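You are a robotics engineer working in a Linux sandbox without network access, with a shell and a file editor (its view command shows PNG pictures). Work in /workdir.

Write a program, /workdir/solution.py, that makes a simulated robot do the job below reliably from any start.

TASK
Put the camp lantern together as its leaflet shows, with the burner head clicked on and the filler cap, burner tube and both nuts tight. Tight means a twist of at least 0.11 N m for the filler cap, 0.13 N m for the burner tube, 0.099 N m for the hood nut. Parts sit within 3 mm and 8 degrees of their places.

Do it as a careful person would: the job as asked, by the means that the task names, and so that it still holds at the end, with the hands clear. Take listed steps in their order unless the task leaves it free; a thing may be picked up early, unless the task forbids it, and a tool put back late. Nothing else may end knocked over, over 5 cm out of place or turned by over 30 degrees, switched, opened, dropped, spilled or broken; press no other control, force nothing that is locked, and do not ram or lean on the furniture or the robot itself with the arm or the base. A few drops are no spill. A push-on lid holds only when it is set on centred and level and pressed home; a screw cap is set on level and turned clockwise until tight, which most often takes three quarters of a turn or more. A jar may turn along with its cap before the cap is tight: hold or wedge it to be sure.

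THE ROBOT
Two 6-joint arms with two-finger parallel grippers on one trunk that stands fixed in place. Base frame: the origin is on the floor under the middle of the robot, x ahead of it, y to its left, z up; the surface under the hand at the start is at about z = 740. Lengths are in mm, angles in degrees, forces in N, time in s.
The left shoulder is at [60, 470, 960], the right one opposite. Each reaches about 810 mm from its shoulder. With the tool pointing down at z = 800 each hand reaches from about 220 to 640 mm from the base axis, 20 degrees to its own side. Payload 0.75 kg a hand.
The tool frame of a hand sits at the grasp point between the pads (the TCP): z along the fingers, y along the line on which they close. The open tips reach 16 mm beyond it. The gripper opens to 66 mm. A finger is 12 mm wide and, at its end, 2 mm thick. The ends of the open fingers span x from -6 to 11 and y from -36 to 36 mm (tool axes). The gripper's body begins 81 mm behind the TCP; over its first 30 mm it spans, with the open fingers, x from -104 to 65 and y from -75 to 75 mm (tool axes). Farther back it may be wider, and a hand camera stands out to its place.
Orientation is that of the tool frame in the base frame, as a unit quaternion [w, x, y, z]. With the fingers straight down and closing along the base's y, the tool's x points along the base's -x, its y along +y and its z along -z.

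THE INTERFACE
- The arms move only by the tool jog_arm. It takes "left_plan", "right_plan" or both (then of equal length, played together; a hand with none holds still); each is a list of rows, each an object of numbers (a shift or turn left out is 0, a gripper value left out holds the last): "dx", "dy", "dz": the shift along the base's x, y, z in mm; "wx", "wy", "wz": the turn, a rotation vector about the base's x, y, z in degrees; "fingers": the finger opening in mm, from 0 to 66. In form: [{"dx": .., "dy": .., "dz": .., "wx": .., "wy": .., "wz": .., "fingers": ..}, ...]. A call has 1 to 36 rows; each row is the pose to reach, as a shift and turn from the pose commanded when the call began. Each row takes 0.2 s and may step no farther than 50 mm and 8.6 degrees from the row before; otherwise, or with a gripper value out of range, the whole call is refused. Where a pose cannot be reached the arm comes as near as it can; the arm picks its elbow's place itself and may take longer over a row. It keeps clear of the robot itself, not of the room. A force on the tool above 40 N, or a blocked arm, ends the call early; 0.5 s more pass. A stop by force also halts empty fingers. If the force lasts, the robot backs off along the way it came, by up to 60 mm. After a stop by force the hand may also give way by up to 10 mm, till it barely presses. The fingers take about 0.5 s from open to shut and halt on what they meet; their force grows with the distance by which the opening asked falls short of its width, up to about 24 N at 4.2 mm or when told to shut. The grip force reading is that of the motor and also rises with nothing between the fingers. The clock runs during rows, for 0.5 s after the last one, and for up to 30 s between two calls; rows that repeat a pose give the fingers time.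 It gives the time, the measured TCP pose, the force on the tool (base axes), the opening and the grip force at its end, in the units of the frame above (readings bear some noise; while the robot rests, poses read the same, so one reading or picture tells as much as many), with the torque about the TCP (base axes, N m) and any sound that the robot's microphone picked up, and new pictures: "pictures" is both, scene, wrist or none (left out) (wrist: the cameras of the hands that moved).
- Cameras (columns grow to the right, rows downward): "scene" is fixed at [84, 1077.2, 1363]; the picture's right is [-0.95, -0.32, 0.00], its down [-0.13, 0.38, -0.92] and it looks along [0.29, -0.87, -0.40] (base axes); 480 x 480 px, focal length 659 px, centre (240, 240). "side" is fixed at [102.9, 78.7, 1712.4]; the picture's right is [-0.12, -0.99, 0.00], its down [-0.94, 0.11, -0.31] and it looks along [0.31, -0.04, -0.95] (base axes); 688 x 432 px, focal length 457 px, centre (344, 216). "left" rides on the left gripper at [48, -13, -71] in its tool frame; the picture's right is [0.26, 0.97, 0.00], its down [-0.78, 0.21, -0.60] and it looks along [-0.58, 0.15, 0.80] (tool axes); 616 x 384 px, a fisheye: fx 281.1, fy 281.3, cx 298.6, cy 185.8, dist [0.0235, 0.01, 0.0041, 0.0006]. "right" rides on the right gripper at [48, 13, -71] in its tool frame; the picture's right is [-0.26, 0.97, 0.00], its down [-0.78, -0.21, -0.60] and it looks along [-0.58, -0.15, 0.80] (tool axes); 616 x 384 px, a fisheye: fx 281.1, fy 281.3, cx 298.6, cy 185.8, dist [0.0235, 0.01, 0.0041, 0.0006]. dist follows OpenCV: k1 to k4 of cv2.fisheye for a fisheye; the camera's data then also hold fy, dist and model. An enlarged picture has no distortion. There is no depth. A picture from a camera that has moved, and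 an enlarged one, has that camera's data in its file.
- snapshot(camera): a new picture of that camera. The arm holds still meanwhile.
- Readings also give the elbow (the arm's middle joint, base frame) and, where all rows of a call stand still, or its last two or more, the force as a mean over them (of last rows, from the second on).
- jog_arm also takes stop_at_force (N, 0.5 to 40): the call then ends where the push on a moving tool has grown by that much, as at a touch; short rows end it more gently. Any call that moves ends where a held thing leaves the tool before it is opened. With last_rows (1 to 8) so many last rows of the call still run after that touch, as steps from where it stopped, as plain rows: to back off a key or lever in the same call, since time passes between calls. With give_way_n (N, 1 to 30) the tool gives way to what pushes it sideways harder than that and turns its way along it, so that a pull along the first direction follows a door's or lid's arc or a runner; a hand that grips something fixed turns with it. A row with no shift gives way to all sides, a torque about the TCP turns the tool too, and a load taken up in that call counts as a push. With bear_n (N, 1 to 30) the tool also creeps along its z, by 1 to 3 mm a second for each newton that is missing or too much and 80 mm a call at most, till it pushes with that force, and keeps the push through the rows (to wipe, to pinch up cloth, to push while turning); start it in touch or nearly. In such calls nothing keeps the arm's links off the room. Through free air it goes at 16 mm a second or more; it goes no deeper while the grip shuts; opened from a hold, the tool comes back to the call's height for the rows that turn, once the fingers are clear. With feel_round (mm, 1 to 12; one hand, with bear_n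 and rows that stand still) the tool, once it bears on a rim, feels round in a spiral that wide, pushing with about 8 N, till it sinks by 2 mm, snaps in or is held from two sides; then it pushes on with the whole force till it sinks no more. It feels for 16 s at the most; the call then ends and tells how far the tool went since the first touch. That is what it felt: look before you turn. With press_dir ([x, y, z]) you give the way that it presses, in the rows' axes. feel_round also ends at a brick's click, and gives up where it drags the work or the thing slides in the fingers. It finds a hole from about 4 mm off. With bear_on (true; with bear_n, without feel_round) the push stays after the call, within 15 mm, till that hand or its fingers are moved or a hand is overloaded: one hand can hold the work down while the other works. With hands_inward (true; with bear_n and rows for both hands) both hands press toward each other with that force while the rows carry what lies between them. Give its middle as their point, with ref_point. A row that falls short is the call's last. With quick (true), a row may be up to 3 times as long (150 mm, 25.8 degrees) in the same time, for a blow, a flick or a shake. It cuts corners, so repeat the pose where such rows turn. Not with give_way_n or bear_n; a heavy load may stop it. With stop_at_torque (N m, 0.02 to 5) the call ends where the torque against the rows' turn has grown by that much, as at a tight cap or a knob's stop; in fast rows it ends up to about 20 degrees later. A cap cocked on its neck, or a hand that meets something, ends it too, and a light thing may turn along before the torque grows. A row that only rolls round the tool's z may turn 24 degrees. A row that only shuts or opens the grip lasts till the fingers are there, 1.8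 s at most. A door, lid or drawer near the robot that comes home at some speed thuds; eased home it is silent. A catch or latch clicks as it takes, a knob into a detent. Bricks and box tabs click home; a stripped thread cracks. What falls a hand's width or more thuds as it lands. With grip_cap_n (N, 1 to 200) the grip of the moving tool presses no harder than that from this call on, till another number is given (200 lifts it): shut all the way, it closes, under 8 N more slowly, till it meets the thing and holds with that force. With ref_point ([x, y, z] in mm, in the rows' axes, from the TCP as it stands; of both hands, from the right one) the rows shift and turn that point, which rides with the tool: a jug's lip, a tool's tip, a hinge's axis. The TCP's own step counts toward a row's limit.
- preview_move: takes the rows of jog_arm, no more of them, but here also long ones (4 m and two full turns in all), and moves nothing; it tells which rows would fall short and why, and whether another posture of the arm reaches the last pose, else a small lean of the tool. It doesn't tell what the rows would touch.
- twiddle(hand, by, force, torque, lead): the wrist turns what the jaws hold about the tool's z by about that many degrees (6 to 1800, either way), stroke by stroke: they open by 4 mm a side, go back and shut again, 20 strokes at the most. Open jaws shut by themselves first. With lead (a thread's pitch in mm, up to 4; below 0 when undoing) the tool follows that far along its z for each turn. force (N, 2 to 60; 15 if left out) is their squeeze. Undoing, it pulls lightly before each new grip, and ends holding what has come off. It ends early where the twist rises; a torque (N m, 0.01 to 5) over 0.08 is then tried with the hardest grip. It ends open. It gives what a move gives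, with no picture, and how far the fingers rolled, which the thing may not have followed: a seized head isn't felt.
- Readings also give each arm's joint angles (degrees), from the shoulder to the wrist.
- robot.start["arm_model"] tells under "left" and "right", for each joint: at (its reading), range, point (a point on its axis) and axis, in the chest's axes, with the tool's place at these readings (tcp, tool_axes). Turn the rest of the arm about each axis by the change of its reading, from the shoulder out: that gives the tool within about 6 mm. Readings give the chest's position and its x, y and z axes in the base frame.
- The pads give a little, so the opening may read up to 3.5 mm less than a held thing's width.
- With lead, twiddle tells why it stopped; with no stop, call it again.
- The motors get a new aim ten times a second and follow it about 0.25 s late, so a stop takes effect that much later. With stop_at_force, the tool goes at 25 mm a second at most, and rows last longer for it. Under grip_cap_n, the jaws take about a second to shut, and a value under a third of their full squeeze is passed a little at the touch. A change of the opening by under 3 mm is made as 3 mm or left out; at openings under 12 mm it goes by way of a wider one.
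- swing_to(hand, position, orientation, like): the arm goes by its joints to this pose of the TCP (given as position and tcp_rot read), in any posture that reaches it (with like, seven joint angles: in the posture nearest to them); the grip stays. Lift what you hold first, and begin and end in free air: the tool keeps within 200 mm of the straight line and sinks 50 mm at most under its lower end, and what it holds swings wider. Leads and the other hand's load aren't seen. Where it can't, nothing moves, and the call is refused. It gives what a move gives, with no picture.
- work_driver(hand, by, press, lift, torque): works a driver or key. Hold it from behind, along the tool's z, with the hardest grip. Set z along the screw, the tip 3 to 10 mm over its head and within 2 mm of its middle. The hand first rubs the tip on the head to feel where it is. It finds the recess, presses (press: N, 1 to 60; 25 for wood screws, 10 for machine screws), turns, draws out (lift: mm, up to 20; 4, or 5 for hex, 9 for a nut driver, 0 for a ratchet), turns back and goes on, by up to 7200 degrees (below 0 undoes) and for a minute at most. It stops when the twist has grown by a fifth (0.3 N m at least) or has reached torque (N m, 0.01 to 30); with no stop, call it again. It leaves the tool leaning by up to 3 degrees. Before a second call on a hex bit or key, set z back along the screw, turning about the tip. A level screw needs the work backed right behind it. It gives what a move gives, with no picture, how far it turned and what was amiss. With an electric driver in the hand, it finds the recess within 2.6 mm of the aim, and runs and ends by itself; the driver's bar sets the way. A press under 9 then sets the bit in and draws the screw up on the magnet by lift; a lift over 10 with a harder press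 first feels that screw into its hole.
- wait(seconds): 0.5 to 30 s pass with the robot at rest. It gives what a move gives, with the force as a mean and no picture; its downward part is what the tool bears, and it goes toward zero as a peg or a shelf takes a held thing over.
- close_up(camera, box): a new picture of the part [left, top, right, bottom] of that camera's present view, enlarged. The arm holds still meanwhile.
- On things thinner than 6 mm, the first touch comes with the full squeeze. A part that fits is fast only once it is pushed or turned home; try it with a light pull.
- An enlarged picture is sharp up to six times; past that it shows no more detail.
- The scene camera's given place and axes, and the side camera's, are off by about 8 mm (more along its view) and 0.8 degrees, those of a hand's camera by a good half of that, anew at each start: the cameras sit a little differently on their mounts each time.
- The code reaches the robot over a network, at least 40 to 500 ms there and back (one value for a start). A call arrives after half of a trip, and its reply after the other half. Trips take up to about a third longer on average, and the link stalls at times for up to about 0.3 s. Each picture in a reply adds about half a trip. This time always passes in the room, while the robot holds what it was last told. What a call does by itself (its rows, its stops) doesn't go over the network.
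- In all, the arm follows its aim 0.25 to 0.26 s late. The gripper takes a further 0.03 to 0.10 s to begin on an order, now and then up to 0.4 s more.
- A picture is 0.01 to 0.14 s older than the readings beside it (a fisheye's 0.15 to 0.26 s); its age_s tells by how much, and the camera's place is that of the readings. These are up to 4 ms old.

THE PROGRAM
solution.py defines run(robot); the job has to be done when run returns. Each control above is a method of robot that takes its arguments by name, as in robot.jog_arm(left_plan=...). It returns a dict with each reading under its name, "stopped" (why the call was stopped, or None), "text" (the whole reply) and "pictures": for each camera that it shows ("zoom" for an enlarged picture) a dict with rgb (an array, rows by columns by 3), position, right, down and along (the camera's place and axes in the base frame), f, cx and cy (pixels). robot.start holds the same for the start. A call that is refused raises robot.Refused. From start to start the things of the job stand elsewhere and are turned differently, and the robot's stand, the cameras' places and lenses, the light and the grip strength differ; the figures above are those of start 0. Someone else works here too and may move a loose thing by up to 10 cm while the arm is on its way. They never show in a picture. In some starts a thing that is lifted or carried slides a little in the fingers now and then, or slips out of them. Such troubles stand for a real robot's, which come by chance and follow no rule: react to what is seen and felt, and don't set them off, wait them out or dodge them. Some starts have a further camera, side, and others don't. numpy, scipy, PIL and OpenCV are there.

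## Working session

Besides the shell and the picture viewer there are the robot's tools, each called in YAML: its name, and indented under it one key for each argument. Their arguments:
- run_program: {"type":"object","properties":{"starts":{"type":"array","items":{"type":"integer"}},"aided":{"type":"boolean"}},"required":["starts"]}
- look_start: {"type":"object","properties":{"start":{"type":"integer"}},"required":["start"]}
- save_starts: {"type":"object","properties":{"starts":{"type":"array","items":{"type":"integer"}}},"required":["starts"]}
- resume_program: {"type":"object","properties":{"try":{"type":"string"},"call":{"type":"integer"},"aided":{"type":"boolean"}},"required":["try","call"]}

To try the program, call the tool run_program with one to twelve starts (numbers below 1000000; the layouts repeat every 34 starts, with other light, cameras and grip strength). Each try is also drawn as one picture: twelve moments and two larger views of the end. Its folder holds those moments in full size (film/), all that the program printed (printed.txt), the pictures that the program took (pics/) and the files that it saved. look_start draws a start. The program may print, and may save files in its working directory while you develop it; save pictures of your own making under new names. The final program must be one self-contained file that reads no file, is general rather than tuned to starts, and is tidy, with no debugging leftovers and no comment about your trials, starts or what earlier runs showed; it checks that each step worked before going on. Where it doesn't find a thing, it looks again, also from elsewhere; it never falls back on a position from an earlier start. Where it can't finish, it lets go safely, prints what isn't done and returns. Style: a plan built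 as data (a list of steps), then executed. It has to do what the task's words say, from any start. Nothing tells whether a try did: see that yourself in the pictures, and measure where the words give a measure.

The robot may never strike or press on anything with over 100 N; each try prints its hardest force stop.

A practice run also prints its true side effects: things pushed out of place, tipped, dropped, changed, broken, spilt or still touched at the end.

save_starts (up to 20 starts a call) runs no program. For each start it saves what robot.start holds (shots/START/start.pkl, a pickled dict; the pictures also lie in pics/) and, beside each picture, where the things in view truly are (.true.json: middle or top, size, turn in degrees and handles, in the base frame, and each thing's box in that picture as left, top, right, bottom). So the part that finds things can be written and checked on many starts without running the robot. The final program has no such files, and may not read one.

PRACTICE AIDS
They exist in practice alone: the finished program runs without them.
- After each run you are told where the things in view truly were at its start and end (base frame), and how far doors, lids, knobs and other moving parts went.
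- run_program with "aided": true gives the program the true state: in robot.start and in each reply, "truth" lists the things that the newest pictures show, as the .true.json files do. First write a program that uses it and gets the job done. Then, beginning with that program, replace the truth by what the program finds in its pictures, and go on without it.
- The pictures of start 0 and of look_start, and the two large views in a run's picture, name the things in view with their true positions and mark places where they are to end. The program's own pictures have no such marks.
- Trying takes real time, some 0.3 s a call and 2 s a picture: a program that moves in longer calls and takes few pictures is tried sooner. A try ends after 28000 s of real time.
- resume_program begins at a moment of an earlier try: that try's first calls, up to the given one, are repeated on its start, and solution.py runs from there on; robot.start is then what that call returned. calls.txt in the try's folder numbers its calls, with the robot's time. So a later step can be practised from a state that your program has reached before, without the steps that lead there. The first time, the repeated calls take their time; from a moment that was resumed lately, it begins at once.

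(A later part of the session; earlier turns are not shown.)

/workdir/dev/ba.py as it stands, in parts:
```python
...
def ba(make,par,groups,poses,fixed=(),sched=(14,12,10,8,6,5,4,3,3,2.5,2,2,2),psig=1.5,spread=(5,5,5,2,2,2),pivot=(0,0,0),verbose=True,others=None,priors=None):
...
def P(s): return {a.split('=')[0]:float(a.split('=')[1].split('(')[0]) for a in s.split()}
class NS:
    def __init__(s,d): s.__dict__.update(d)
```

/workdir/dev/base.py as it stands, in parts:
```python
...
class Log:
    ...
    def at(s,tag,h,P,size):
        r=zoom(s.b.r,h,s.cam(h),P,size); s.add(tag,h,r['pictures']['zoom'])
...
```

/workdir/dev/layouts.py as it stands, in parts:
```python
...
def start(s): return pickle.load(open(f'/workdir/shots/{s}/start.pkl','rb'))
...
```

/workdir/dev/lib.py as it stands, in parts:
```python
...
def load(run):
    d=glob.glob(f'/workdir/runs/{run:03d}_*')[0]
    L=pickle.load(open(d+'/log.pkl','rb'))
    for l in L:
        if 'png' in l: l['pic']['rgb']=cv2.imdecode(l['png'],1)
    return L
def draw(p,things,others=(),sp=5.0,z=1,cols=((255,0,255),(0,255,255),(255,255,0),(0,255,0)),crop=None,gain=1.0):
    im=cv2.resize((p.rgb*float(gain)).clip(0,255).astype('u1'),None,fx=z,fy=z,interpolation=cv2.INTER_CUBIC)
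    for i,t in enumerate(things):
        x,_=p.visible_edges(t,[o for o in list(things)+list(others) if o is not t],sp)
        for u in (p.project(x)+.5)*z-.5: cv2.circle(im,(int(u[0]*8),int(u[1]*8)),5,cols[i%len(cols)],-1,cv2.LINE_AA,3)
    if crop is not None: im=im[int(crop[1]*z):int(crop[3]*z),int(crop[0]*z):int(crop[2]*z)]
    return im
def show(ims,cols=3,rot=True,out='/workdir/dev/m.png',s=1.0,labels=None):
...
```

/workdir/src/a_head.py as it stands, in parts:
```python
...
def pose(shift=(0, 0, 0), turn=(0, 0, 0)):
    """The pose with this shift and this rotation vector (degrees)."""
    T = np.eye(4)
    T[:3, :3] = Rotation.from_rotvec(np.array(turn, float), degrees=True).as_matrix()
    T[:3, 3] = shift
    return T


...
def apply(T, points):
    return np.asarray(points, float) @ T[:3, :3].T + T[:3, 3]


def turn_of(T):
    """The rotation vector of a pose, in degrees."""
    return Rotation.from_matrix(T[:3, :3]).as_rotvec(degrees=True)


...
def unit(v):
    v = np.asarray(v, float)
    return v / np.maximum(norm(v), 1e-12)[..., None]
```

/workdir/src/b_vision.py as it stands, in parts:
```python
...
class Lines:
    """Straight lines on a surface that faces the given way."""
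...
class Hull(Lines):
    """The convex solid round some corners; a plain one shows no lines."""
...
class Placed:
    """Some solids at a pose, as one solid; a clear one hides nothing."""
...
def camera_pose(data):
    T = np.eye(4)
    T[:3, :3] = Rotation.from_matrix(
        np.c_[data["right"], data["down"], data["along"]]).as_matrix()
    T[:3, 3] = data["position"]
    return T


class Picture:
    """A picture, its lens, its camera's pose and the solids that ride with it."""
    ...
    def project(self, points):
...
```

View /workdir/dev/m.png

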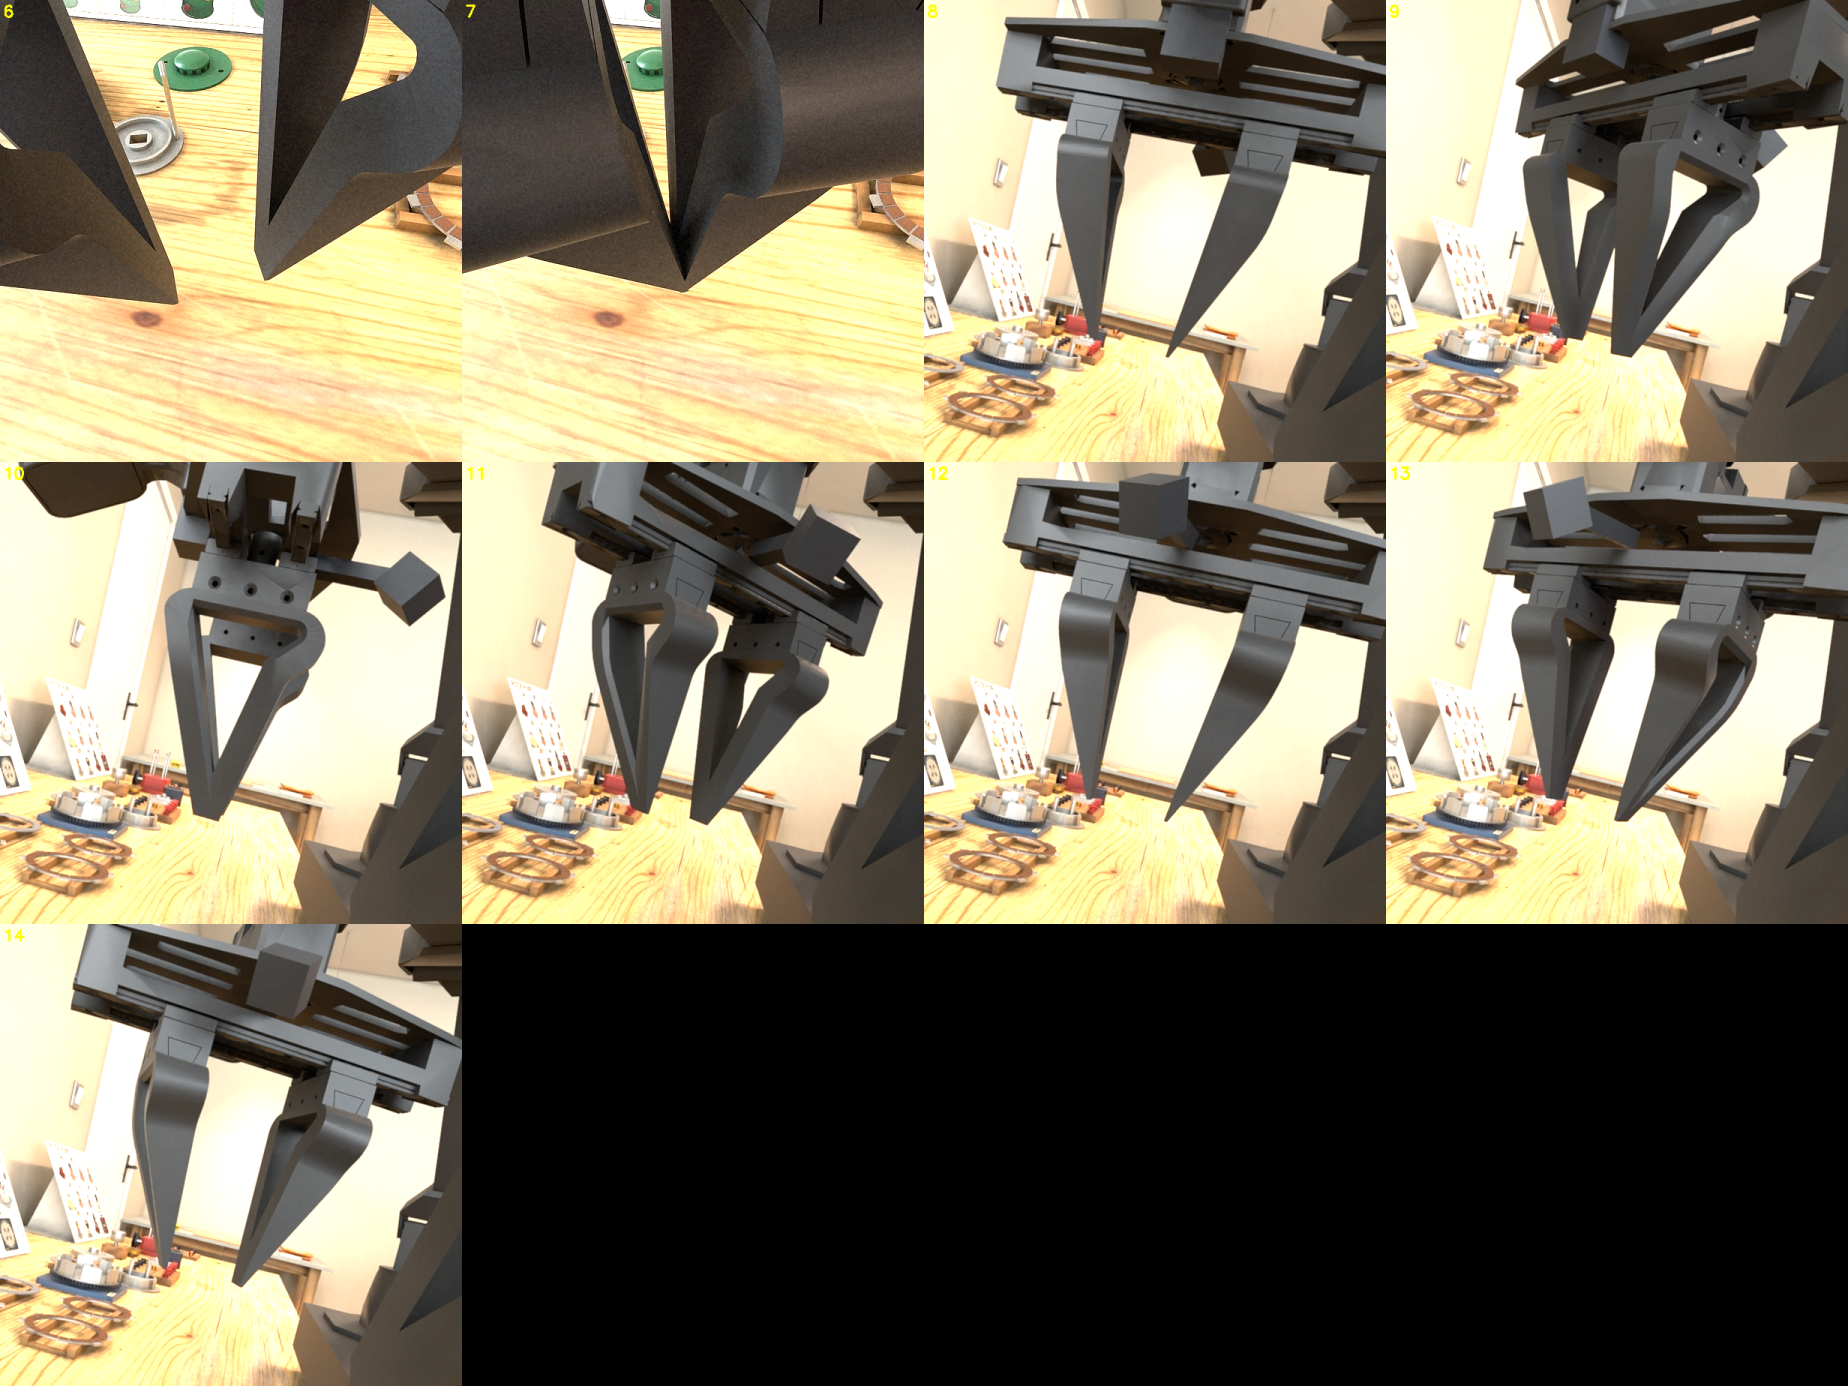

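```bash
cd /workdir/dev; cat > t3.py <<'E'
from ba import *
L=load(8)
def tool(r,h):
    q=r[h+'_tcp_rot'];T=np.eye(4);T[:3,:3]=Rotation.from_quat([*q[1:],q[0]]).as_matrix();T[:3,3]=r[h+'_position'];return T
V=[];O=[]
for l in L[:8]:
    p=Picture(l['pic'],inv(tool(l['r'],l['h']))@camera_pose(l['pic']));p.gap=l['r'][l['h']+'_finger_gap'];V.append(p)
for l in L[8:15]:
    p=Picture(l['pic'],inv(tool(l['r'],'right'))@camera_pose(l['pic']));p.gap=l['r']['right_finger_gap'];O.append(p)
def fing(d):
    p=NS(d)
    def f(v):
        out=[]
        for s in(1,-1):
            g=v.gap/2*p.k/50; z=p.zt-36
            pts=[(p.xf,g+p.y0,p.zt),(p.xb,g+p.y0,p.zt),(p.xf,g+p.y0+p.t,p.zt),(p.xb,g+p.y0+p.t,p.zt),(p.Xf,g+p.yi,z),(p.Xb,g+p.yi,z),(p.Xf,g+p.yo,z),(p.Xb,g+p.yo,z)]
            pts=np.array(pts)*(1,s,1); H=Hull(pts); k=(H.ends[:,:,2]>z+1).any(1); H.ends=H.ends[k];H.normals=H.normals[k]; out.append(H)
        return out
    return f
par=P('xf=8 xb=0 y0=0 t=1 zt=16 Xf=20 Xb=-7 yi=3.5 yo=14.5 k=50')
if __name__=='__main__':
    G=[V[:4],V[4:]]+[[o] for o in O]
    poses=[np.eye(4)]*len(G)
    for i in range(2,len(G)):
        poses[i]=fit(G[i],fing(par)(G[i][0]),np.eye(4),[8,8,8,2,2,2],search=15).at
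    poses[0]=pose((0,-2.5,1.5))
    poses[1]=fit(G[1][1:2],fing(par)(G[1][1]),np.eye(4),[3,3,3,.5,.5,.5],search=5).at
    par,poses=ba(fing,par,G,poses,fixed=('zt','xb'),sched=(20,16,14,12,10,8,8,6,6,5,4,3,3,2.5,2,2),psig=3,spread=(5,5,5,1,1,1),priors=[np.eye(4)]*2+poses[2:])
    for p in poses: print(p[:3,3],turn_of(p))
    show([draw(v,[Placed(fing(par)(v),poses[g])],gain=1.8,sp=8) for v,g in ((V[0],0),(V[2],0),(V[5],1),(O[0],2),(O[2],4),(O[4],6))],3,rot=False)
E
python3 t3.py
```

```text
share 0.53 xf=10.17(0.19) y0=-0.67 t=-0.27(0.19) Xf=21.07(0.39) Xb=-13.03(0.44) yi=3.29(0.09) yo=13.86(0.19) k=50.51(0.53)
[-0.89 -2.29  2.84] [ 0.11 -0.18  0.67]
[2.73 5.62 1.89] [-0.11  1.01 -0.85]
[-4.18  3.5   4.62] [1.7  0.2  1.41]
[1.55 2.31 1.01] [-0.11 -0.26 -0.12]
[  3.89  -1.66 -13.83] [-0.49  1.11  0.3 ]
[3.66 0.24 1.75] [-0.78  0.16  1.3 ]
[ 0.43 -3.54  4.96] [-2.2  -0.14  2.69]
[ 0.21 -5.24  2.71] [-0.08  0.52 -0.4 ]
[ 2.17 -1.44  5.02] [-0.29 -0.23  1.77]
```

View /workdir/dev/m.png

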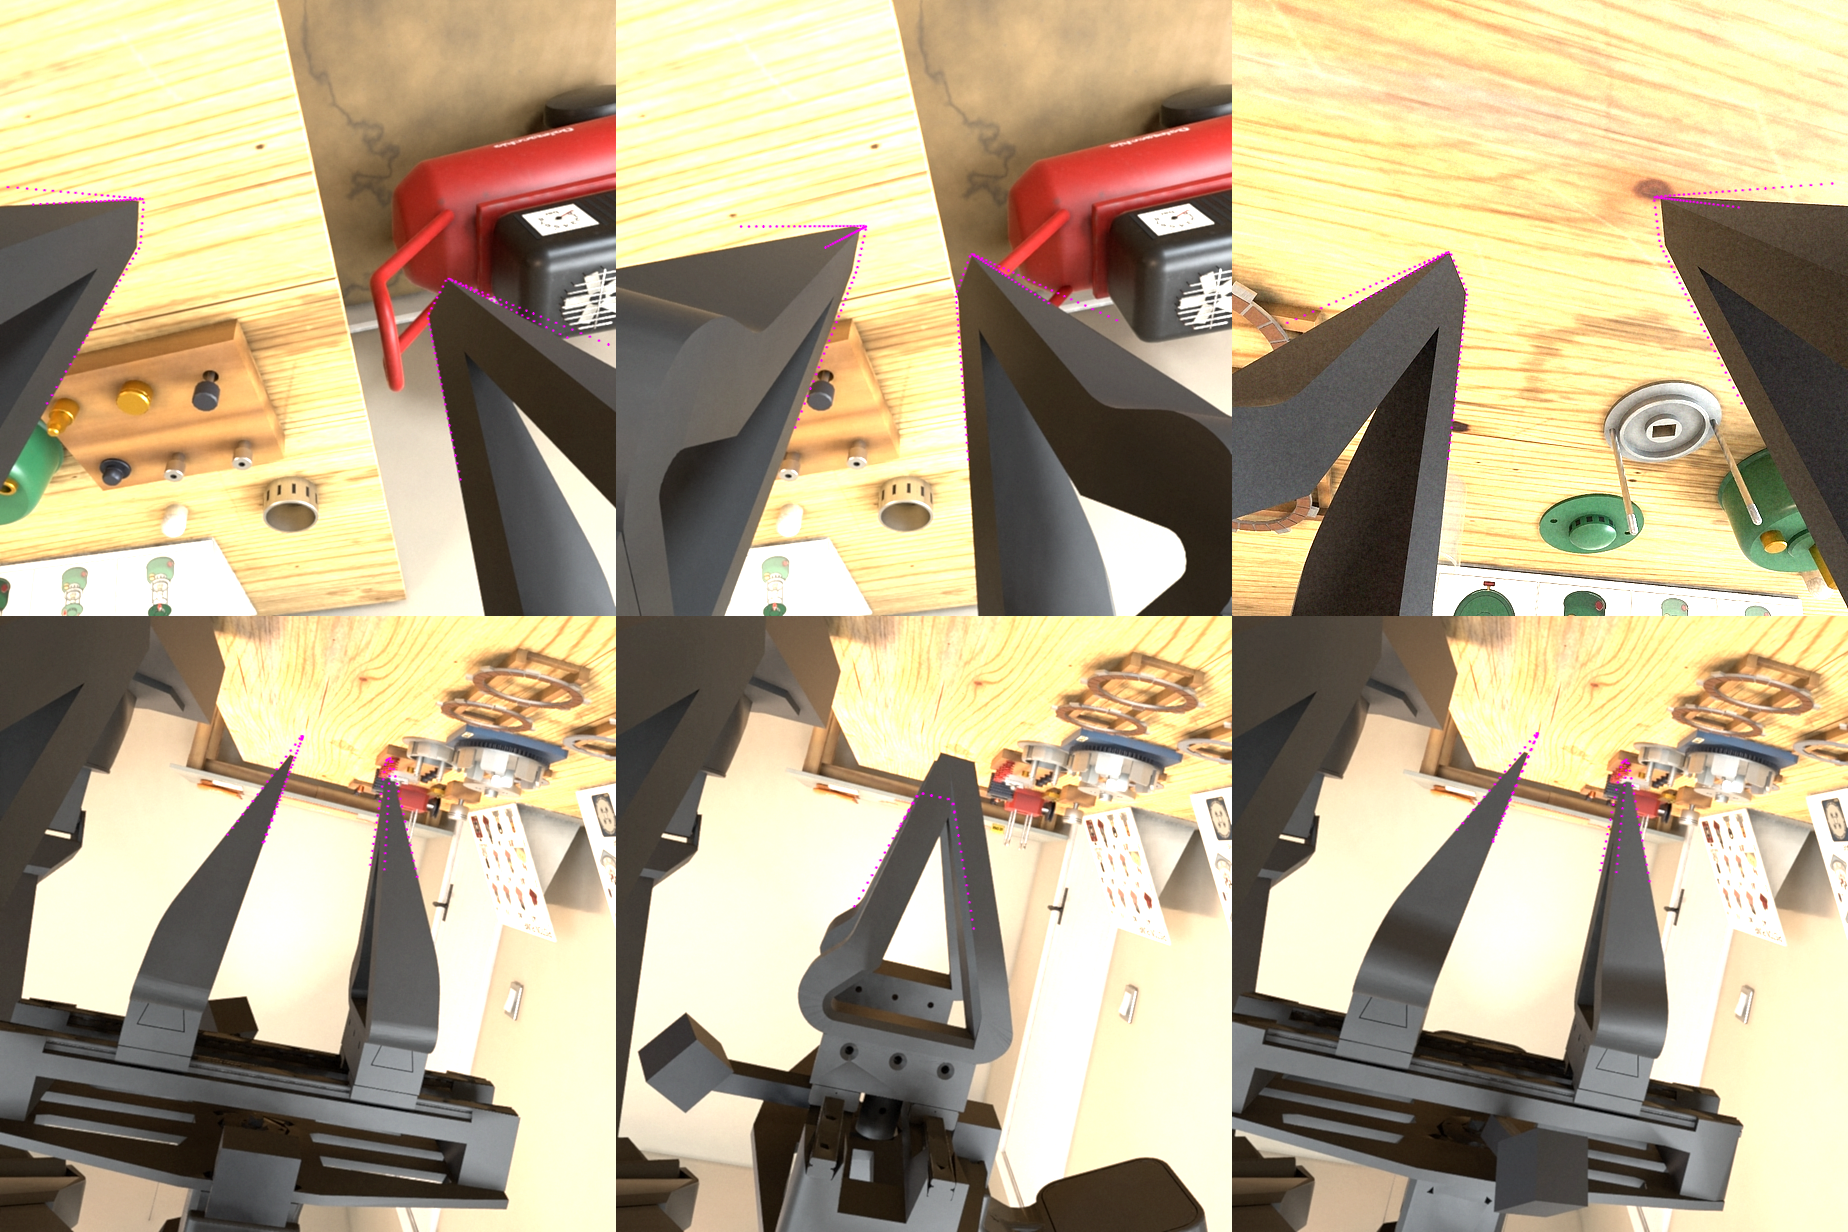

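```bash
cd /workdir/dev; cat > t4.py <<'E'
from t3 import *
ims=[]
for v in V:
    im=(v.rgb*2.2).clip(0,255).astype('u1').copy()
    for x in range(0,616,50):
        cv2.line(im,(x,0),(x,8),(255,0,0));cv2.putText(im,str(x),(x-10,20),0,0.35,(255,0,0));cv2.line(im,(0,x),(8,x),(255,0,0));cv2.putText(im,str(x),(10,x+3),0,0.35,(255,0,0))
    g=cv2.GaussianBlur(v.rgb.max(2),(0,0),0.7)
    m=(g<85).astype('u1'); m=cv2.morphologyEx(m,cv2.MORPH_OPEN,np.ones((3,3)))
    cs,_=cv2.findContours(m,cv2.RETR_EXTERNAL,cv2.CHAIN_APPROX_NONE)
    for c in cs:
        if cv2.contourArea(c)>8000:
            a=cv2.approxPolyDP(c,1.8,True)[:,0]; print(v.gap,[tuple(map(int,x)) for x in a][:30])
            for x in a: cv2.circle(im,tuple(map(int,x)),3,(0,255,0),1)
    ims.append(im)
show([ims[i] for i in (0,1,2,4,5,6)],3,rot=False)
E
python3 t4.py
```

```text
66.0 [(0, 207), (1, 491), (10, 491), (10, 488), (3, 484), (5, 480), (16, 484), (16, 493), (21, 491), (20, 484), (9, 475), (9, 471), (30, 439), (50, 465), (57, 463), (60, 466), (65, 459), (66, 448), (57, 437), (47, 433), (46, 425), (40, 416), (49, 404), (59, 401), (59, 399), (53, 399), (52, 396), (77, 356), (161, 340), (209, 327)]
66.0 [(615, 188), (597, 189), (484, 214), (476, 205), (463, 221), (462, 230), (466, 247), (451, 263), (447, 261), (443, 247), (445, 230), (443, 230), (387, 283), (393, 302), (411, 302), (424, 297), (434, 297), (429, 304), (432, 307), (429, 314), (430, 323), (421, 338), (426, 344), (432, 342), (485, 615), (604, 615), (596, 591), (602, 576), (601, 571), (513, 404)]
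66.0 [(615, 86), (584, 84), (557, 89), (532, 97), (497, 114), (484, 114), (480, 111), (470, 116), (455, 118), (450, 125), (447, 125), (444, 119), (439, 121), (426, 117), (418, 120), (415, 125), (401, 134), (398, 142), (385, 139), (382, 128), (372, 125), (372, 127), (378, 127), (380, 131), (373, 137), (363, 136), (365, 150), (361, 158), (355, 164), (345, 165)]
43.9 [(190, 215), (0, 235), (0, 615), (25, 615), (187, 261), (192, 225)]
43.9 [(615, 189), (540, 205), (511, 208), (485, 217), (481, 215), (476, 206), (465, 222), (465, 232), (469, 239), (467, 256), (450, 277), (445, 267), (441, 265), (433, 275), (434, 279), (431, 280), (417, 273), (413, 269), (414, 261), (410, 261), (388, 282), (389, 295), (384, 304), (390, 364), (387, 364), (387, 359), (383, 362), (395, 392), (423, 615), (540, 615)]
43.9 [(615, 87), (576, 87), (557, 92), (523, 105), (508, 114), (500, 123), (493, 121), (483, 125), (471, 124), (463, 131), (451, 135), (443, 134), (431, 145), (419, 142), (417, 145), (402, 149), (399, 145), (387, 143), (375, 151), (372, 148), (372, 139), (367, 140), (369, 151), (381, 158), (350, 173), (344, 181), (347, 189), (343, 198), (346, 204), (343, 208)]
24.0 [(241, 228), (217, 230), (0, 269), (0, 615), (107, 615), (163, 464), (172, 454), (183, 456), (183, 453), (171, 452), (169, 448), (189, 393), (192, 392), (191, 401), (197, 408), (208, 409), (214, 405), (209, 395), (216, 396), (217, 388), (212, 383), (216, 378), (216, 373), (205, 370), (201, 373), (202, 379), (195, 385), (193, 382), (235, 269)]
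24.0 [(615, 86), (581, 86), (556, 91), (523, 103), (500, 119), (492, 118), (487, 122), (473, 119), (466, 126), (461, 125), (453, 131), (438, 132), (438, 136), (433, 141), (418, 132), (418, 140), (408, 141), (404, 145), (387, 142), (375, 149), (373, 146), (381, 134), (373, 138), (364, 138), (368, 154), (374, 157), (353, 170), (349, 169), (340, 179), (341, 191)]
0.0 [(615, 85), (580, 84), (558, 88), (522, 101), (499, 114), (481, 111), (465, 116), (456, 123), (444, 122), (442, 126), (440, 121), (429, 116), (419, 120), (412, 128), (409, 127), (410, 130), (404, 132), (397, 142), (384, 138), (383, 130), (375, 136), (365, 134), (363, 136), (365, 154), (357, 162), (340, 168), (336, 177), (328, 184), (320, 184), (336, 262)]
66.0 [(483, 465), (483, 467), (491, 468), (493, 472), (487, 477), (482, 488), (485, 503), (494, 510), (511, 550), (516, 550), (522, 540), (528, 542), (533, 535), (536, 535), (540, 540), (554, 543), (552, 553), (558, 551), (562, 546), (574, 550), (585, 568), (588, 569), (589, 555), (597, 558), (599, 550), (603, 547), (601, 543), (583, 538), (582, 535), (604, 527)]
66.0 [(168, 266), (84, 309), (73, 310), (61, 321), (0, 352), (0, 498), (36, 460), (59, 473), (44, 500), (4, 497), (5, 500), (33, 505), (33, 510), (38, 512), (31, 523), (21, 523), (21, 525), (30, 527), (9, 571), (0, 598), (0, 615), (134, 615), (186, 302)]
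66.0 [(487, 184), (487, 227), (490, 236), (615, 438), (615, 183), (493, 182)]
43.9 [(217, 254), (203, 259), (73, 333), (54, 330), (61, 337), (56, 342), (11, 368), (0, 367), (0, 519), (29, 509), (43, 507), (44, 510), (53, 512), (48, 518), (50, 520), (60, 513), (65, 498), (78, 493), (80, 494), (80, 506), (86, 507), (86, 514), (92, 516), (73, 562), (59, 615), (199, 615), (217, 436), (219, 430), (234, 430), (233, 424)]
43.9 [(429, 198), (433, 244), (532, 442), (531, 445), (525, 446), (517, 453), (512, 453), (508, 459), (504, 460), (505, 467), (531, 520), (530, 523), (523, 525), (520, 522), (494, 464), (486, 464), (487, 467), (493, 468), (494, 472), (491, 476), (487, 476), (488, 480), (484, 488), (485, 502), (493, 506), (513, 550), (516, 550), (523, 539), (529, 543), (534, 535)]
24.0 [(262, 243), (253, 245), (122, 326), (75, 352), (72, 356), (64, 357), (62, 362), (44, 373), (0, 368), (0, 371), (29, 378), (23, 387), (11, 395), (0, 396), (0, 615), (281, 615), (275, 600), (263, 591), (263, 575), (266, 569), (264, 553), (276, 282)]
24.0 [(379, 211), (386, 258), (458, 434), (455, 439), (443, 445), (416, 451), (408, 450), (408, 454), (431, 456), (450, 450), (461, 443), (532, 615), (615, 615), (615, 440), (592, 418), (603, 416), (615, 422), (615, 235), (399, 211)]
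0.0 [(615, 252), (529, 275), (485, 263), (317, 227), (119, 369), (75, 375), (72, 357), (64, 357), (64, 376), (42, 380), (42, 373), (0, 368), (0, 371), (8, 374), (19, 374), (23, 377), (24, 382), (0, 389), (0, 615), (371, 615), (370, 599), (362, 593), (349, 589), (348, 536), (354, 529), (352, 525), (356, 523), (376, 524), (383, 530), (385, 526)]
```

View /workdir/dev/m.png

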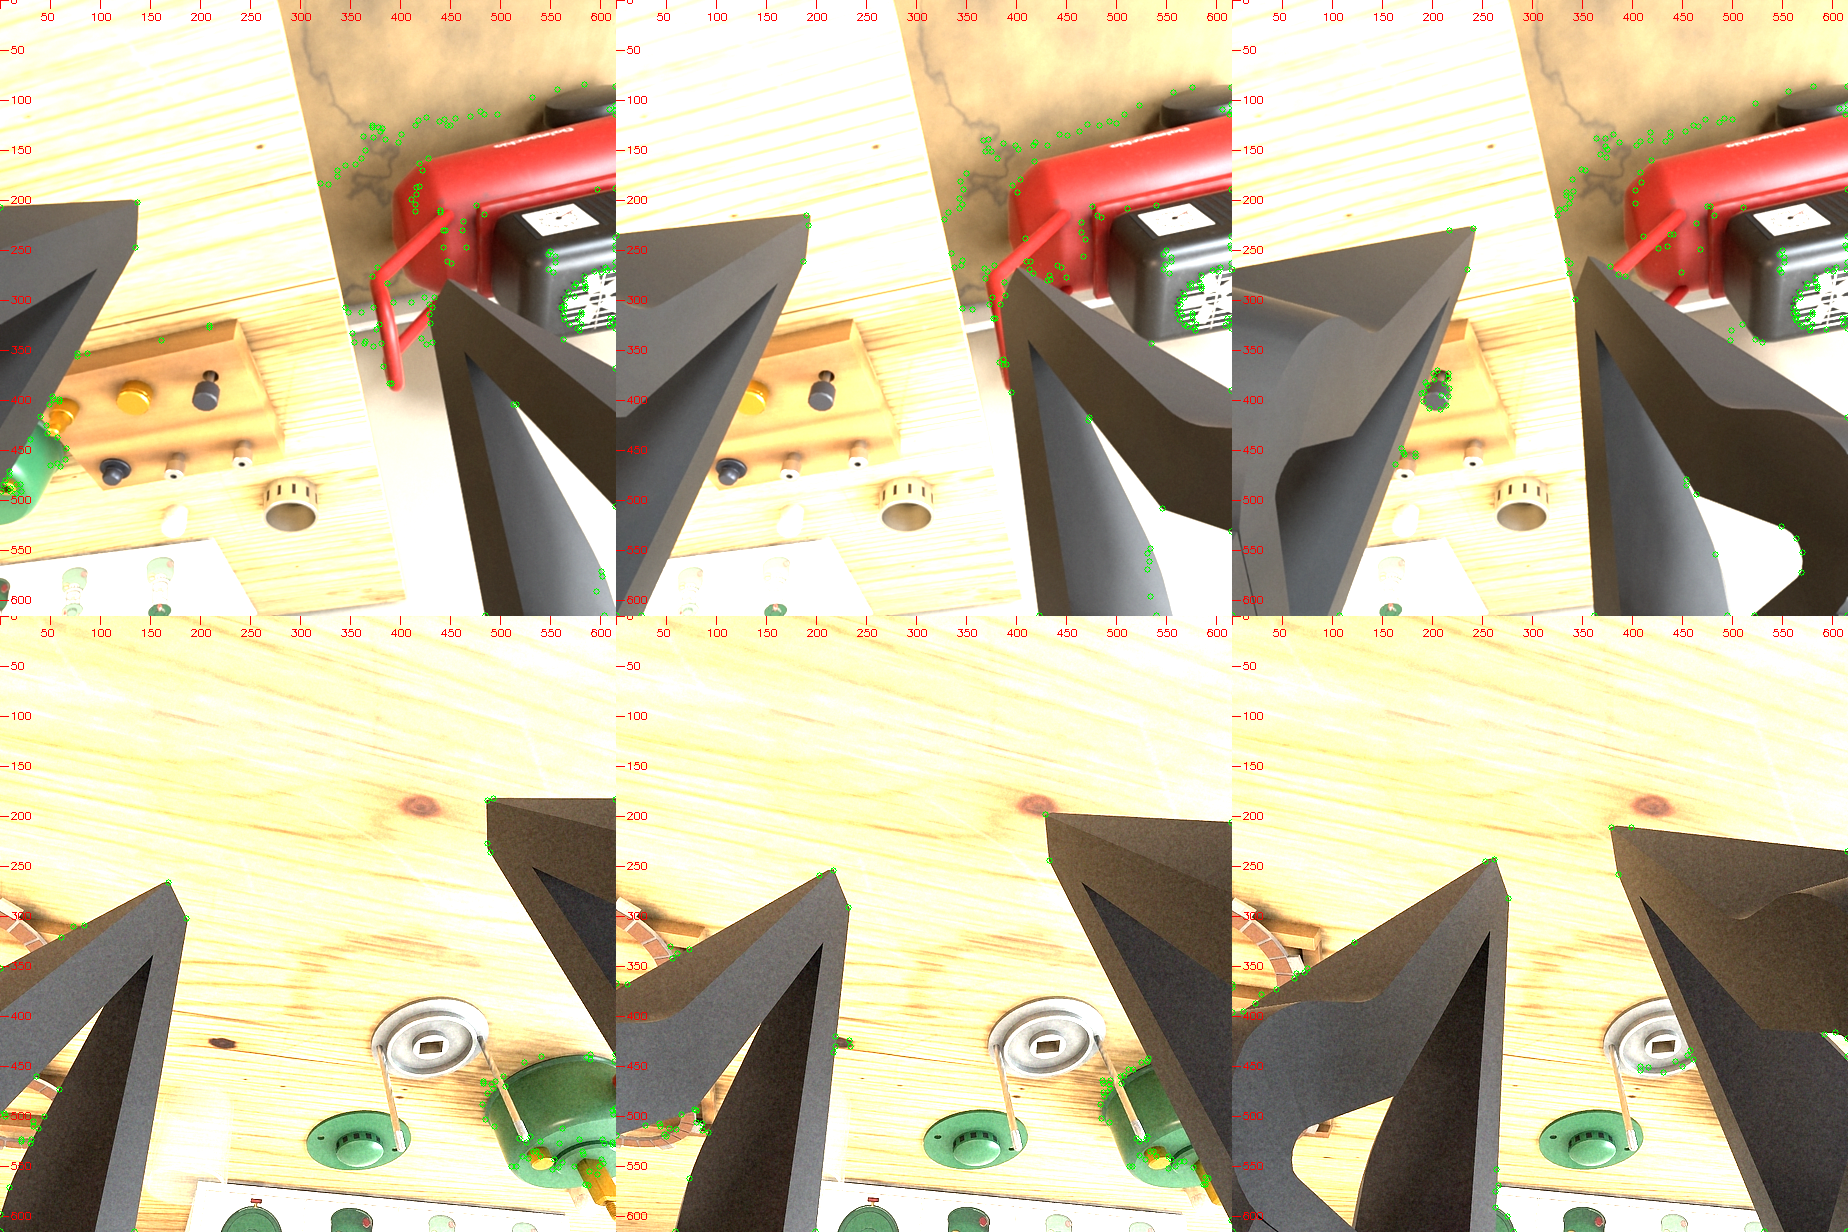

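```bash
cd /workdir/dev; cat > t5.py <<'E'
from t3 import *
from scipy.optimize import least_squares
D={0:[[(138,202),(135,247),(96,268),(0,207),(0,491)],[(449,280),(432,325),(466,352),(615,367),(485,615)]],
1:[[(191,215),(187,261),(161,283),(0,235),(25,615)],[(402,267),(388,310),(412,338),(615,386),(423,615)]],
2:[[(241,228),(235,269),(217,295),(0,269),(107,615)],[(357,257),(344,298),(364,327),(610,420),(367,615)]],
4:[[(168,266),(186,302),(152,339),(0,352),(134,615)],[(487,182),(489,233),(533,250),(615,183),(615,438)]],
5:[[(217,254),(233,291),(207,327),(11,368),(199,615)],[(429,198),(433,244),(466,266),(615,207),(532,442)]],
6:[[(262,243),(276,282),(258,315),(122,326),(264,553)],[(379,211),(386,258),(408,280),(615,235),(532,615)]]}
def res(x):
    F,B,N=x[0:3],x[3:6],x[6:9];FO=np.r_[x[9:11],-20];BI=np.r_[x[11:13],-20];r=[]
    for k,o in D.items():
        v=V[k];T=pose(*x[13+6*(k>3):19+6*(k>3)].reshape(2,3))
        for s,u in zip((-1,1),o):
            f=lambda P:v.project(apply(T,(P+(0,v.gap/2,0))*(1,s,1)))
            for P,a in zip((F,B,N),u): r+=list(f(P)-a)
            for A,C,a in((F,FO,u[3]),(B,BI,u[4])):
                t=unit(f(C)-f(A));d=a-f(A);r.append((t[0]*d[1]-t[1]*d[0])*.5)
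    return np.r_[r,x[13:]/np.tile([3,3,3,.3,.3,.3],2)]
x=least_squares(res,np.r_[8,0,16,0,0,16,3,1,0,20,14,-7,3,np.zeros(12)],loss='soft_l1')
print(x.x,np.std(x.fun));print(x.fun)
E
python3 t5.py
```

```text
[ 10.22   0.47  19.2    1.1    0.04  17.36   4.25   1.97   0.98  18.85  16.66 -12.96   3.88  -1.78  -2.46   0.26  -0.06  -0.15   0.07   1.8    6.04  -0.26   0.19   0.15  -0.26] 1.293723823078498
[-0.63 -0.57 -0.4   0.46  0.22  0.54 -0.05 -1.37 -0.19 -0.68 -0.43 -7.76 -0.1  -0.15 -0.09  0.55  2.25  0.96  1.3  -0.39 -0.28  0.6   0.06 -0.1  -0.48  1.13 -2.33 -2.93  1.09  2.58 -1.46 -0.22  1.03
 -0.94  0.29  1.68 -0.25  0.22 -0.04 -0.08  1.07 -0.93 -0.45 -1.88  0.37  1.49  4.23 -2.17  0.66 -0.3   0.    2.71  0.83 -0.56  0.44  0.14  0.88  2.01  0.98 -1.36 -0.31  0.67 -0.14  0.4  -0.71 -0.48
 -0.82  2.55 -0.75 -1.14 -0.31  0.33  0.12  0.67  0.64  0.74 -1.29 -0.4   0.44  0.25 -0.51 -0.86 -0.14  1.17 -1.06 -0.81 -0.07  0.61  0.68  0.89  0.02 -1.33 -0.42 -0.68 -0.76  0.07 -0.59 -0.82  0.09
 -0.19 -0.51  0.23  0.6   2.01 -0.09  0.64  0.51 -0.86]
```

```bash
cd /workdir/dev; cat > t6.py <<'E'
from t3 import *
from layouts import start
def fl(d):
    p=NS(d)
    def f(v):
        out=[]
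        for s in(1,-1):
            g=v.gap/2
            yi=lambda z:p.y0+p.sl*(17-z)/37
            F=(p.xf,yi(p.zf),p.zf);B=(p.xb,yi(p.zb),p.zb);N=(p.xn,yi(p.zn),p.zn);Fo=(p.xf,yi(p.zf)+p.t,p.zf)
            e=[(F,B),(B,(p.Xb,yi(-20),-20)),(Fo,(p.Xo,p.Yo,-10)),(F,(p.Xf,yi(-10),-10)),(N,(p.Nf,yi(-15),-15)),(N,(p.Nb,yi(-20),-20))]
            out.append(Lines((np.array(e)+(0,g,0))*(1,s,1)))
        return out
    return f
par=P('xf=10.2 zf=19.2 xb=1.1 zb=17.4 xn=4.25 zn=1 y0=0.1 sl=3.8 t=0.4 Xb=-13 Xo=16.6 Yo=12.5 Xf=20 Nf=10 Nb=-4')
if __name__=='__main__':
    G=[V[:3],V[4:7]]
    poses=[pose((-1.78,-2.46,.26)),pose((1.8,6.04,-.26))]
    par,poses=ba(fl,par,G,poses,sched=(16,14,12,10,8,8,6,6,5,4,3,3,2.5,2,2),psig=3,spread=(3,3,3,.3,.3,.3),priors=[np.eye(4)]*2)
    for p in poses: print(p[:3,3],turn_of(p))
    show([draw(v,[Placed(fl(par)(v),poses[g])],gain=2.2,sp=8) for v,g in ((V[0],0),(V[2],0),(V[4],1),(V[6],1))],2,rot=False)
E
python3 t6.py
```

```text
share 0.87 xf=11.12(0.97) zf=18.57(1.30) xb=0.77(0.98) zb=18.58(1.30) xn=4.58(0.95) zn=0.84(1.29) y0=0.12(0.16) sl=3.70(0.16) t=0.64(0.28) Xb=-13.09(1.08) Xo=16.60(1.00) Yo=13.76(0.90) Xf=20.09(1.03) Nf=7.68(0.99) Nb=-2.94(1.07)
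[-2.04 -2.54  0.51] [ 0.03 -0.02  0.13]
[ 1.7   6.06 -0.32] [ 0.42 -0.01 -0.11]
```

View /workdir/dev/m.png

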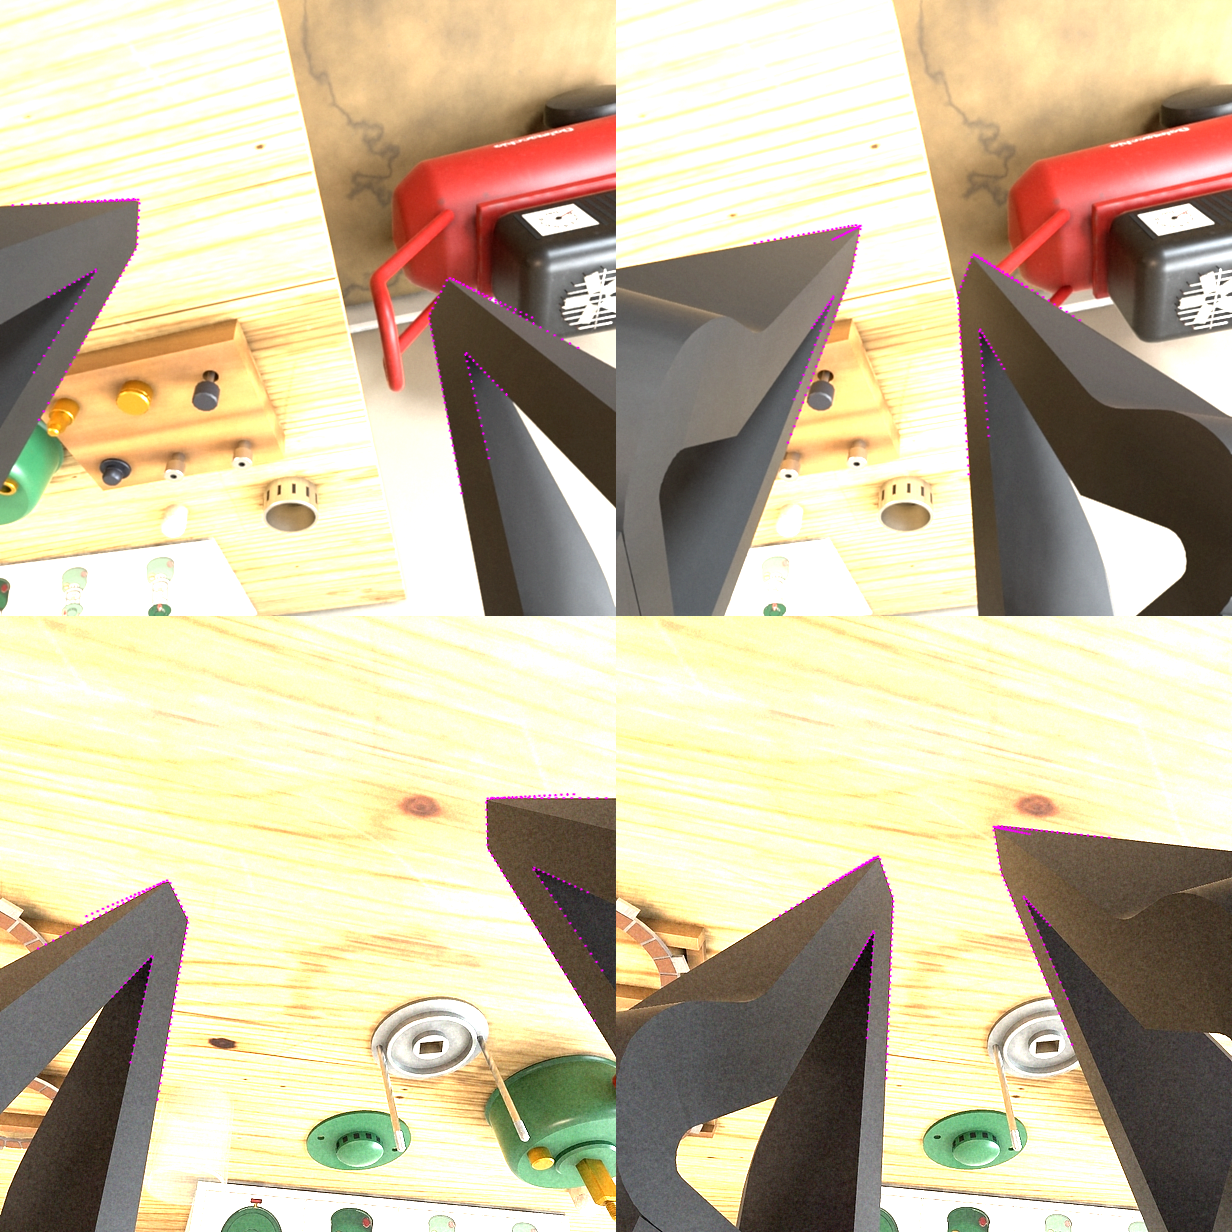

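```bash
cd /workdir/dev; cat > t7.py <<'E'
from t6 import *
def fl2(d): return fl({**d,'Xf':d['Xo'],'zb':d['zf']})
par=P('xf=11.12 zf=18.57 xb=0.77 xn=4.58 zn=0.84 y0=0.12 sl=3.70 t=0.4 Xb=-13.09 Xo=17.4 Yo=12.5 Nf=7.68 Nb=-2.94')
G=[V[:3],V[4:7]]
poses=[pose((-2.04,-2.54,.5)),pose((1.7,6.04,-.3))]
par,poses=ba(fl2,par,G,poses,sched=(8,8,6,6,5,4,3,3,2.5,2,2),psig=3,spread=(3,3,3,.3,.3,.3),priors=[np.eye(4)]*2)
for p in poses: print(p[:3,3],turn_of(p))
R={'left':[],'right':[]};GG=[];PP=[]
for s in range(34):
    S=start(s)
    for h in R:
        d=S['pictures'][h];p=Picture(d,inv(tool(S,h))@camera_pose(d));p.gap=S[h+'_finger_gap']
        f=fit([p],fl2(par)(p),np.eye(4),[4,4,4,.4,.4,.4],search=9)
        f=fit([p],fl2(par)(p),f.at,[4,4,4,.4,.4,.4])
        R[h].append(np.r_[f.at[:3,3],turn_of(f.at),f.share,p.eye,p.f,p.centre]);GG.append([p]);PP.append(f.at)
for h in R:
    A=np.array(R[h]);print(h);print(A[:8]);print('mean',A.mean(0));print('sd',A.std(0))
E
python3 t7.py
```

```text
share 0.89 xf=10.93(1.01) zf=18.32(0.39) xb=0.93(1.02) xn=4.70(1.00) zn=0.65(0.51) y0=0.07(0.09) sl=3.74(0.16) t=1.74(0.32) Xb=-12.95(1.04) Xo=16.44(1.01) Yo=14.37(0.28) Nf=7.74(1.01) Nb=-2.80(1.03)
[-2.16 -2.57  0.6 ] [ 0.02 -0.08  0.09]
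[ 1.63  6.08 -0.16] [ 0.42  0.05 -0.08]
left
[[ -4.41   0.12  -1.51   0.15   0.01  -0.06   0.88  48.43 -13.49 -71.15 281.1  281.3  298.1  185.3 ]
 [ -5.    -1.04  -1.1    0.15  -0.08  -0.16   0.42  45.75 -10.89 -67.41 281.1  281.3  298.1  185.3 ]
 [ -7.52  -0.8    1.64  -0.    -0.19  -0.17   0.84  47.54 -13.47 -70.8  281.1  281.3  298.1  185.3 ]
 [ -2.41   0.63  -2.39   0.08   0.03  -0.01   0.88  48.51 -12.03 -70.62 281.1  281.3  298.1  185.3 ]
 [ -0.4   -1.45   1.37  -0.27  -0.05   0.34   0.86  47.84 -11.97 -70.89 281.1  281.3  298.1  185.3 ]
 [ -3.28  -4.6   -1.24  -0.02  -0.03  -0.06   0.58  47.4  -13.33 -70.93 281.1  281.3  298.1  185.3 ]
 [ -2.94   0.78  -4.13  -0.05   0.16  -0.07   0.89  49.07 -12.53 -70.71 281.1  281.3  298.1  185.3 ]
 [ -4.13  -0.57  -0.53  -0.24  -0.06   0.11   0.81  47.61 -13.43 -70.94 281.1  281.3  298.1  185.3 ]]
mean [ -2.4   -0.62  -1.95  -0.02  -0.02   0.02   0.76  47.97 -12.75 -70.75 281.1  281.3  298.1  185.3 ]
sd [3.35 2.34 2.22 0.16 0.09 0.17 0.15 0.72 0.71 0.6  0.   0.   0.   0.  ]
right
[[ -5.37  -2.51  -7.15   0.23   0.28  -0.11   0.81  48.25  13.18 -71.55 281.1  281.3  298.1  185.3 ]
 [ -6.5    2.36  -4.71   0.07   0.06   0.16   0.55  47.23  12.48 -71.95 281.1  281.3  298.1  185.3 ]
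 [ -2.21  -2.6   -2.1    0.15   0.01  -0.39   0.47  48.65  12.68 -71.84 281.1  281.3  298.1  185.3 ]
 [ -6.     0.96  -3.38  -0.07  -0.06   0.05   0.61  47.55  12.53 -71.78 281.1  281.3  298.1  185.3 ]
 [ -2.95   1.23  -2.05   0.11  -0.02   0.05   0.55  47.75  12.68 -71.65 281.1  281.3  298.1  185.3 ]
 [ -3.25  -3.16  -7.09   0.15  -0.2    0.02   0.85  48.49  12.38 -72.13 281.1  281.3  298.1  185.3 ]
 [ -3.69  -4.02  -4.92  -0.05  -0.04  -0.08   0.56  47.95  13.07 -71.95 281.1  281.3  298.1  185.3 ]
 [ -3.51   1.39   1.12  -0.16   0.06   0.45   0.87  48.41  12.52 -71.91 281.1  281.3  298.1  185.3 ]]
mean [ -3.29  -0.69  -2.37   0.09   0.02  -0.07   0.74  48.01  12.72 -71.67 281.1  281.3  298.1  185.3 ]
sd [2.83 3.   3.   0.19 0.12 0.19 0.17 0.57 0.3  0.73 0.   0.   0.   0.  ]
```

```bash
cd /workdir/dev; python3 t2.py; python3 shapes0.py plunger cap tube nut head mantle collar frame hood | grep -v '^  '; cat > v2.py <<'E'
from lib import *
L=load(9)
show([l['pic']['rgb'] for l in L if l['tag'] in('globe','frame')][1:],3)
E
python3 v2.py
```

```text
share 0.74 f0=1.09(0.11) F=57.26 f1=3.30(0.45) f2=6.15 R=55.11 fr=8.27(0.17) fz=9.77(0.21) T=49.34 B=22.84 b1=54.89 B2=20.95 b2=56.88 ur=8.17 u1=56.28 ur2=7.90 u2=56.87 ui=5.32 nr=7.75 n1=60.72 nr2=6.80 n2=61.80 ny=39.98 px=5.88 py=6.85 p1=84.14 p2=86.16 pc=1.49 sr=3.78 s1=95.20 sr2=2.88 s2=96.89 k0=63.85 k1=70.87(0.11) kr=10.50 ks=2.35 kz=36.32
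[527.73  48.04 744.11] [-1.32  0.82 -0.05]
[527.12  49.16 742.9 ] [-1.05  0.74 -0.03]
[528.62  47.89 745.52] [-1.39  0.82  0.04]
[529.57  51.43 743.63] [-1.    0.6   0.24]
[529.84  49.95 743.37] [-1.12  0.66  0.1 ]
[531.07  50.78 745.63] [-1.2   0.5   0.27]
[527.76  52.34 741.61] [-0.7   0.68  0.24]
[528.69  47.55 748.24] [-1.44  0.89 -0.22]
plunger
share 0.67 s=2.44 k0=36.42(0.44) r0=8.18(0.59) c0=0.66(0.44) k1=48.88 r2=7.86
cap
share 0.68 r=12.01 g=9.44 k1=12.90 r2=11.02
tube
share 0.64 r=8.72 a1=12.36 r1=8.83 a2=12.48 m=6.49 b=21.95 t=4.00 c1=26.94 t2=2.98
nut
share 0.69 s=5.59 a=10.30 r=8.07 k1=20.61 r2=7.58 i=2.81
head
share 0.63 a=3.31 m=8.04 b=12.40(0.12) t=6.51 h=14.54(0.09)
mantle
share 0.89 r=11.49(0.12) a=11.57(0.14) R=11.51(0.13) R2=11.99(0.13) b=17.58(0.29) R3=10.51(0.13) c=22.58(0.25) R4=6.19(0.29) d=25.97(0.32) R5=2.85(0.93)
collar
share 0.87 a=27.27 r2=26.65 i=23.95 h=27.78
frame
share 0.72 z0=0.20(0.54) a=3.96(0.53) o=31.56 c=9.86(0.52) i=28.91 f=4.04(0.53) br=12.71 b=8.92(0.53) hx=6.13 hy=8.11 s=2.25 t0=72.75(0.53) t1=83.01(0.53) s2=1.52(0.09) h=84.28(0.53) y=36.17
hood
share 0.82 a=2.90 a2=2.96(0.10) k=20.57 b=11.88(0.22) k2=19.84(0.26) c=12.78(0.19) k3=10.00(1.50) d=15.30(1.50) i=3.08 y=36.30(0.11)
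```

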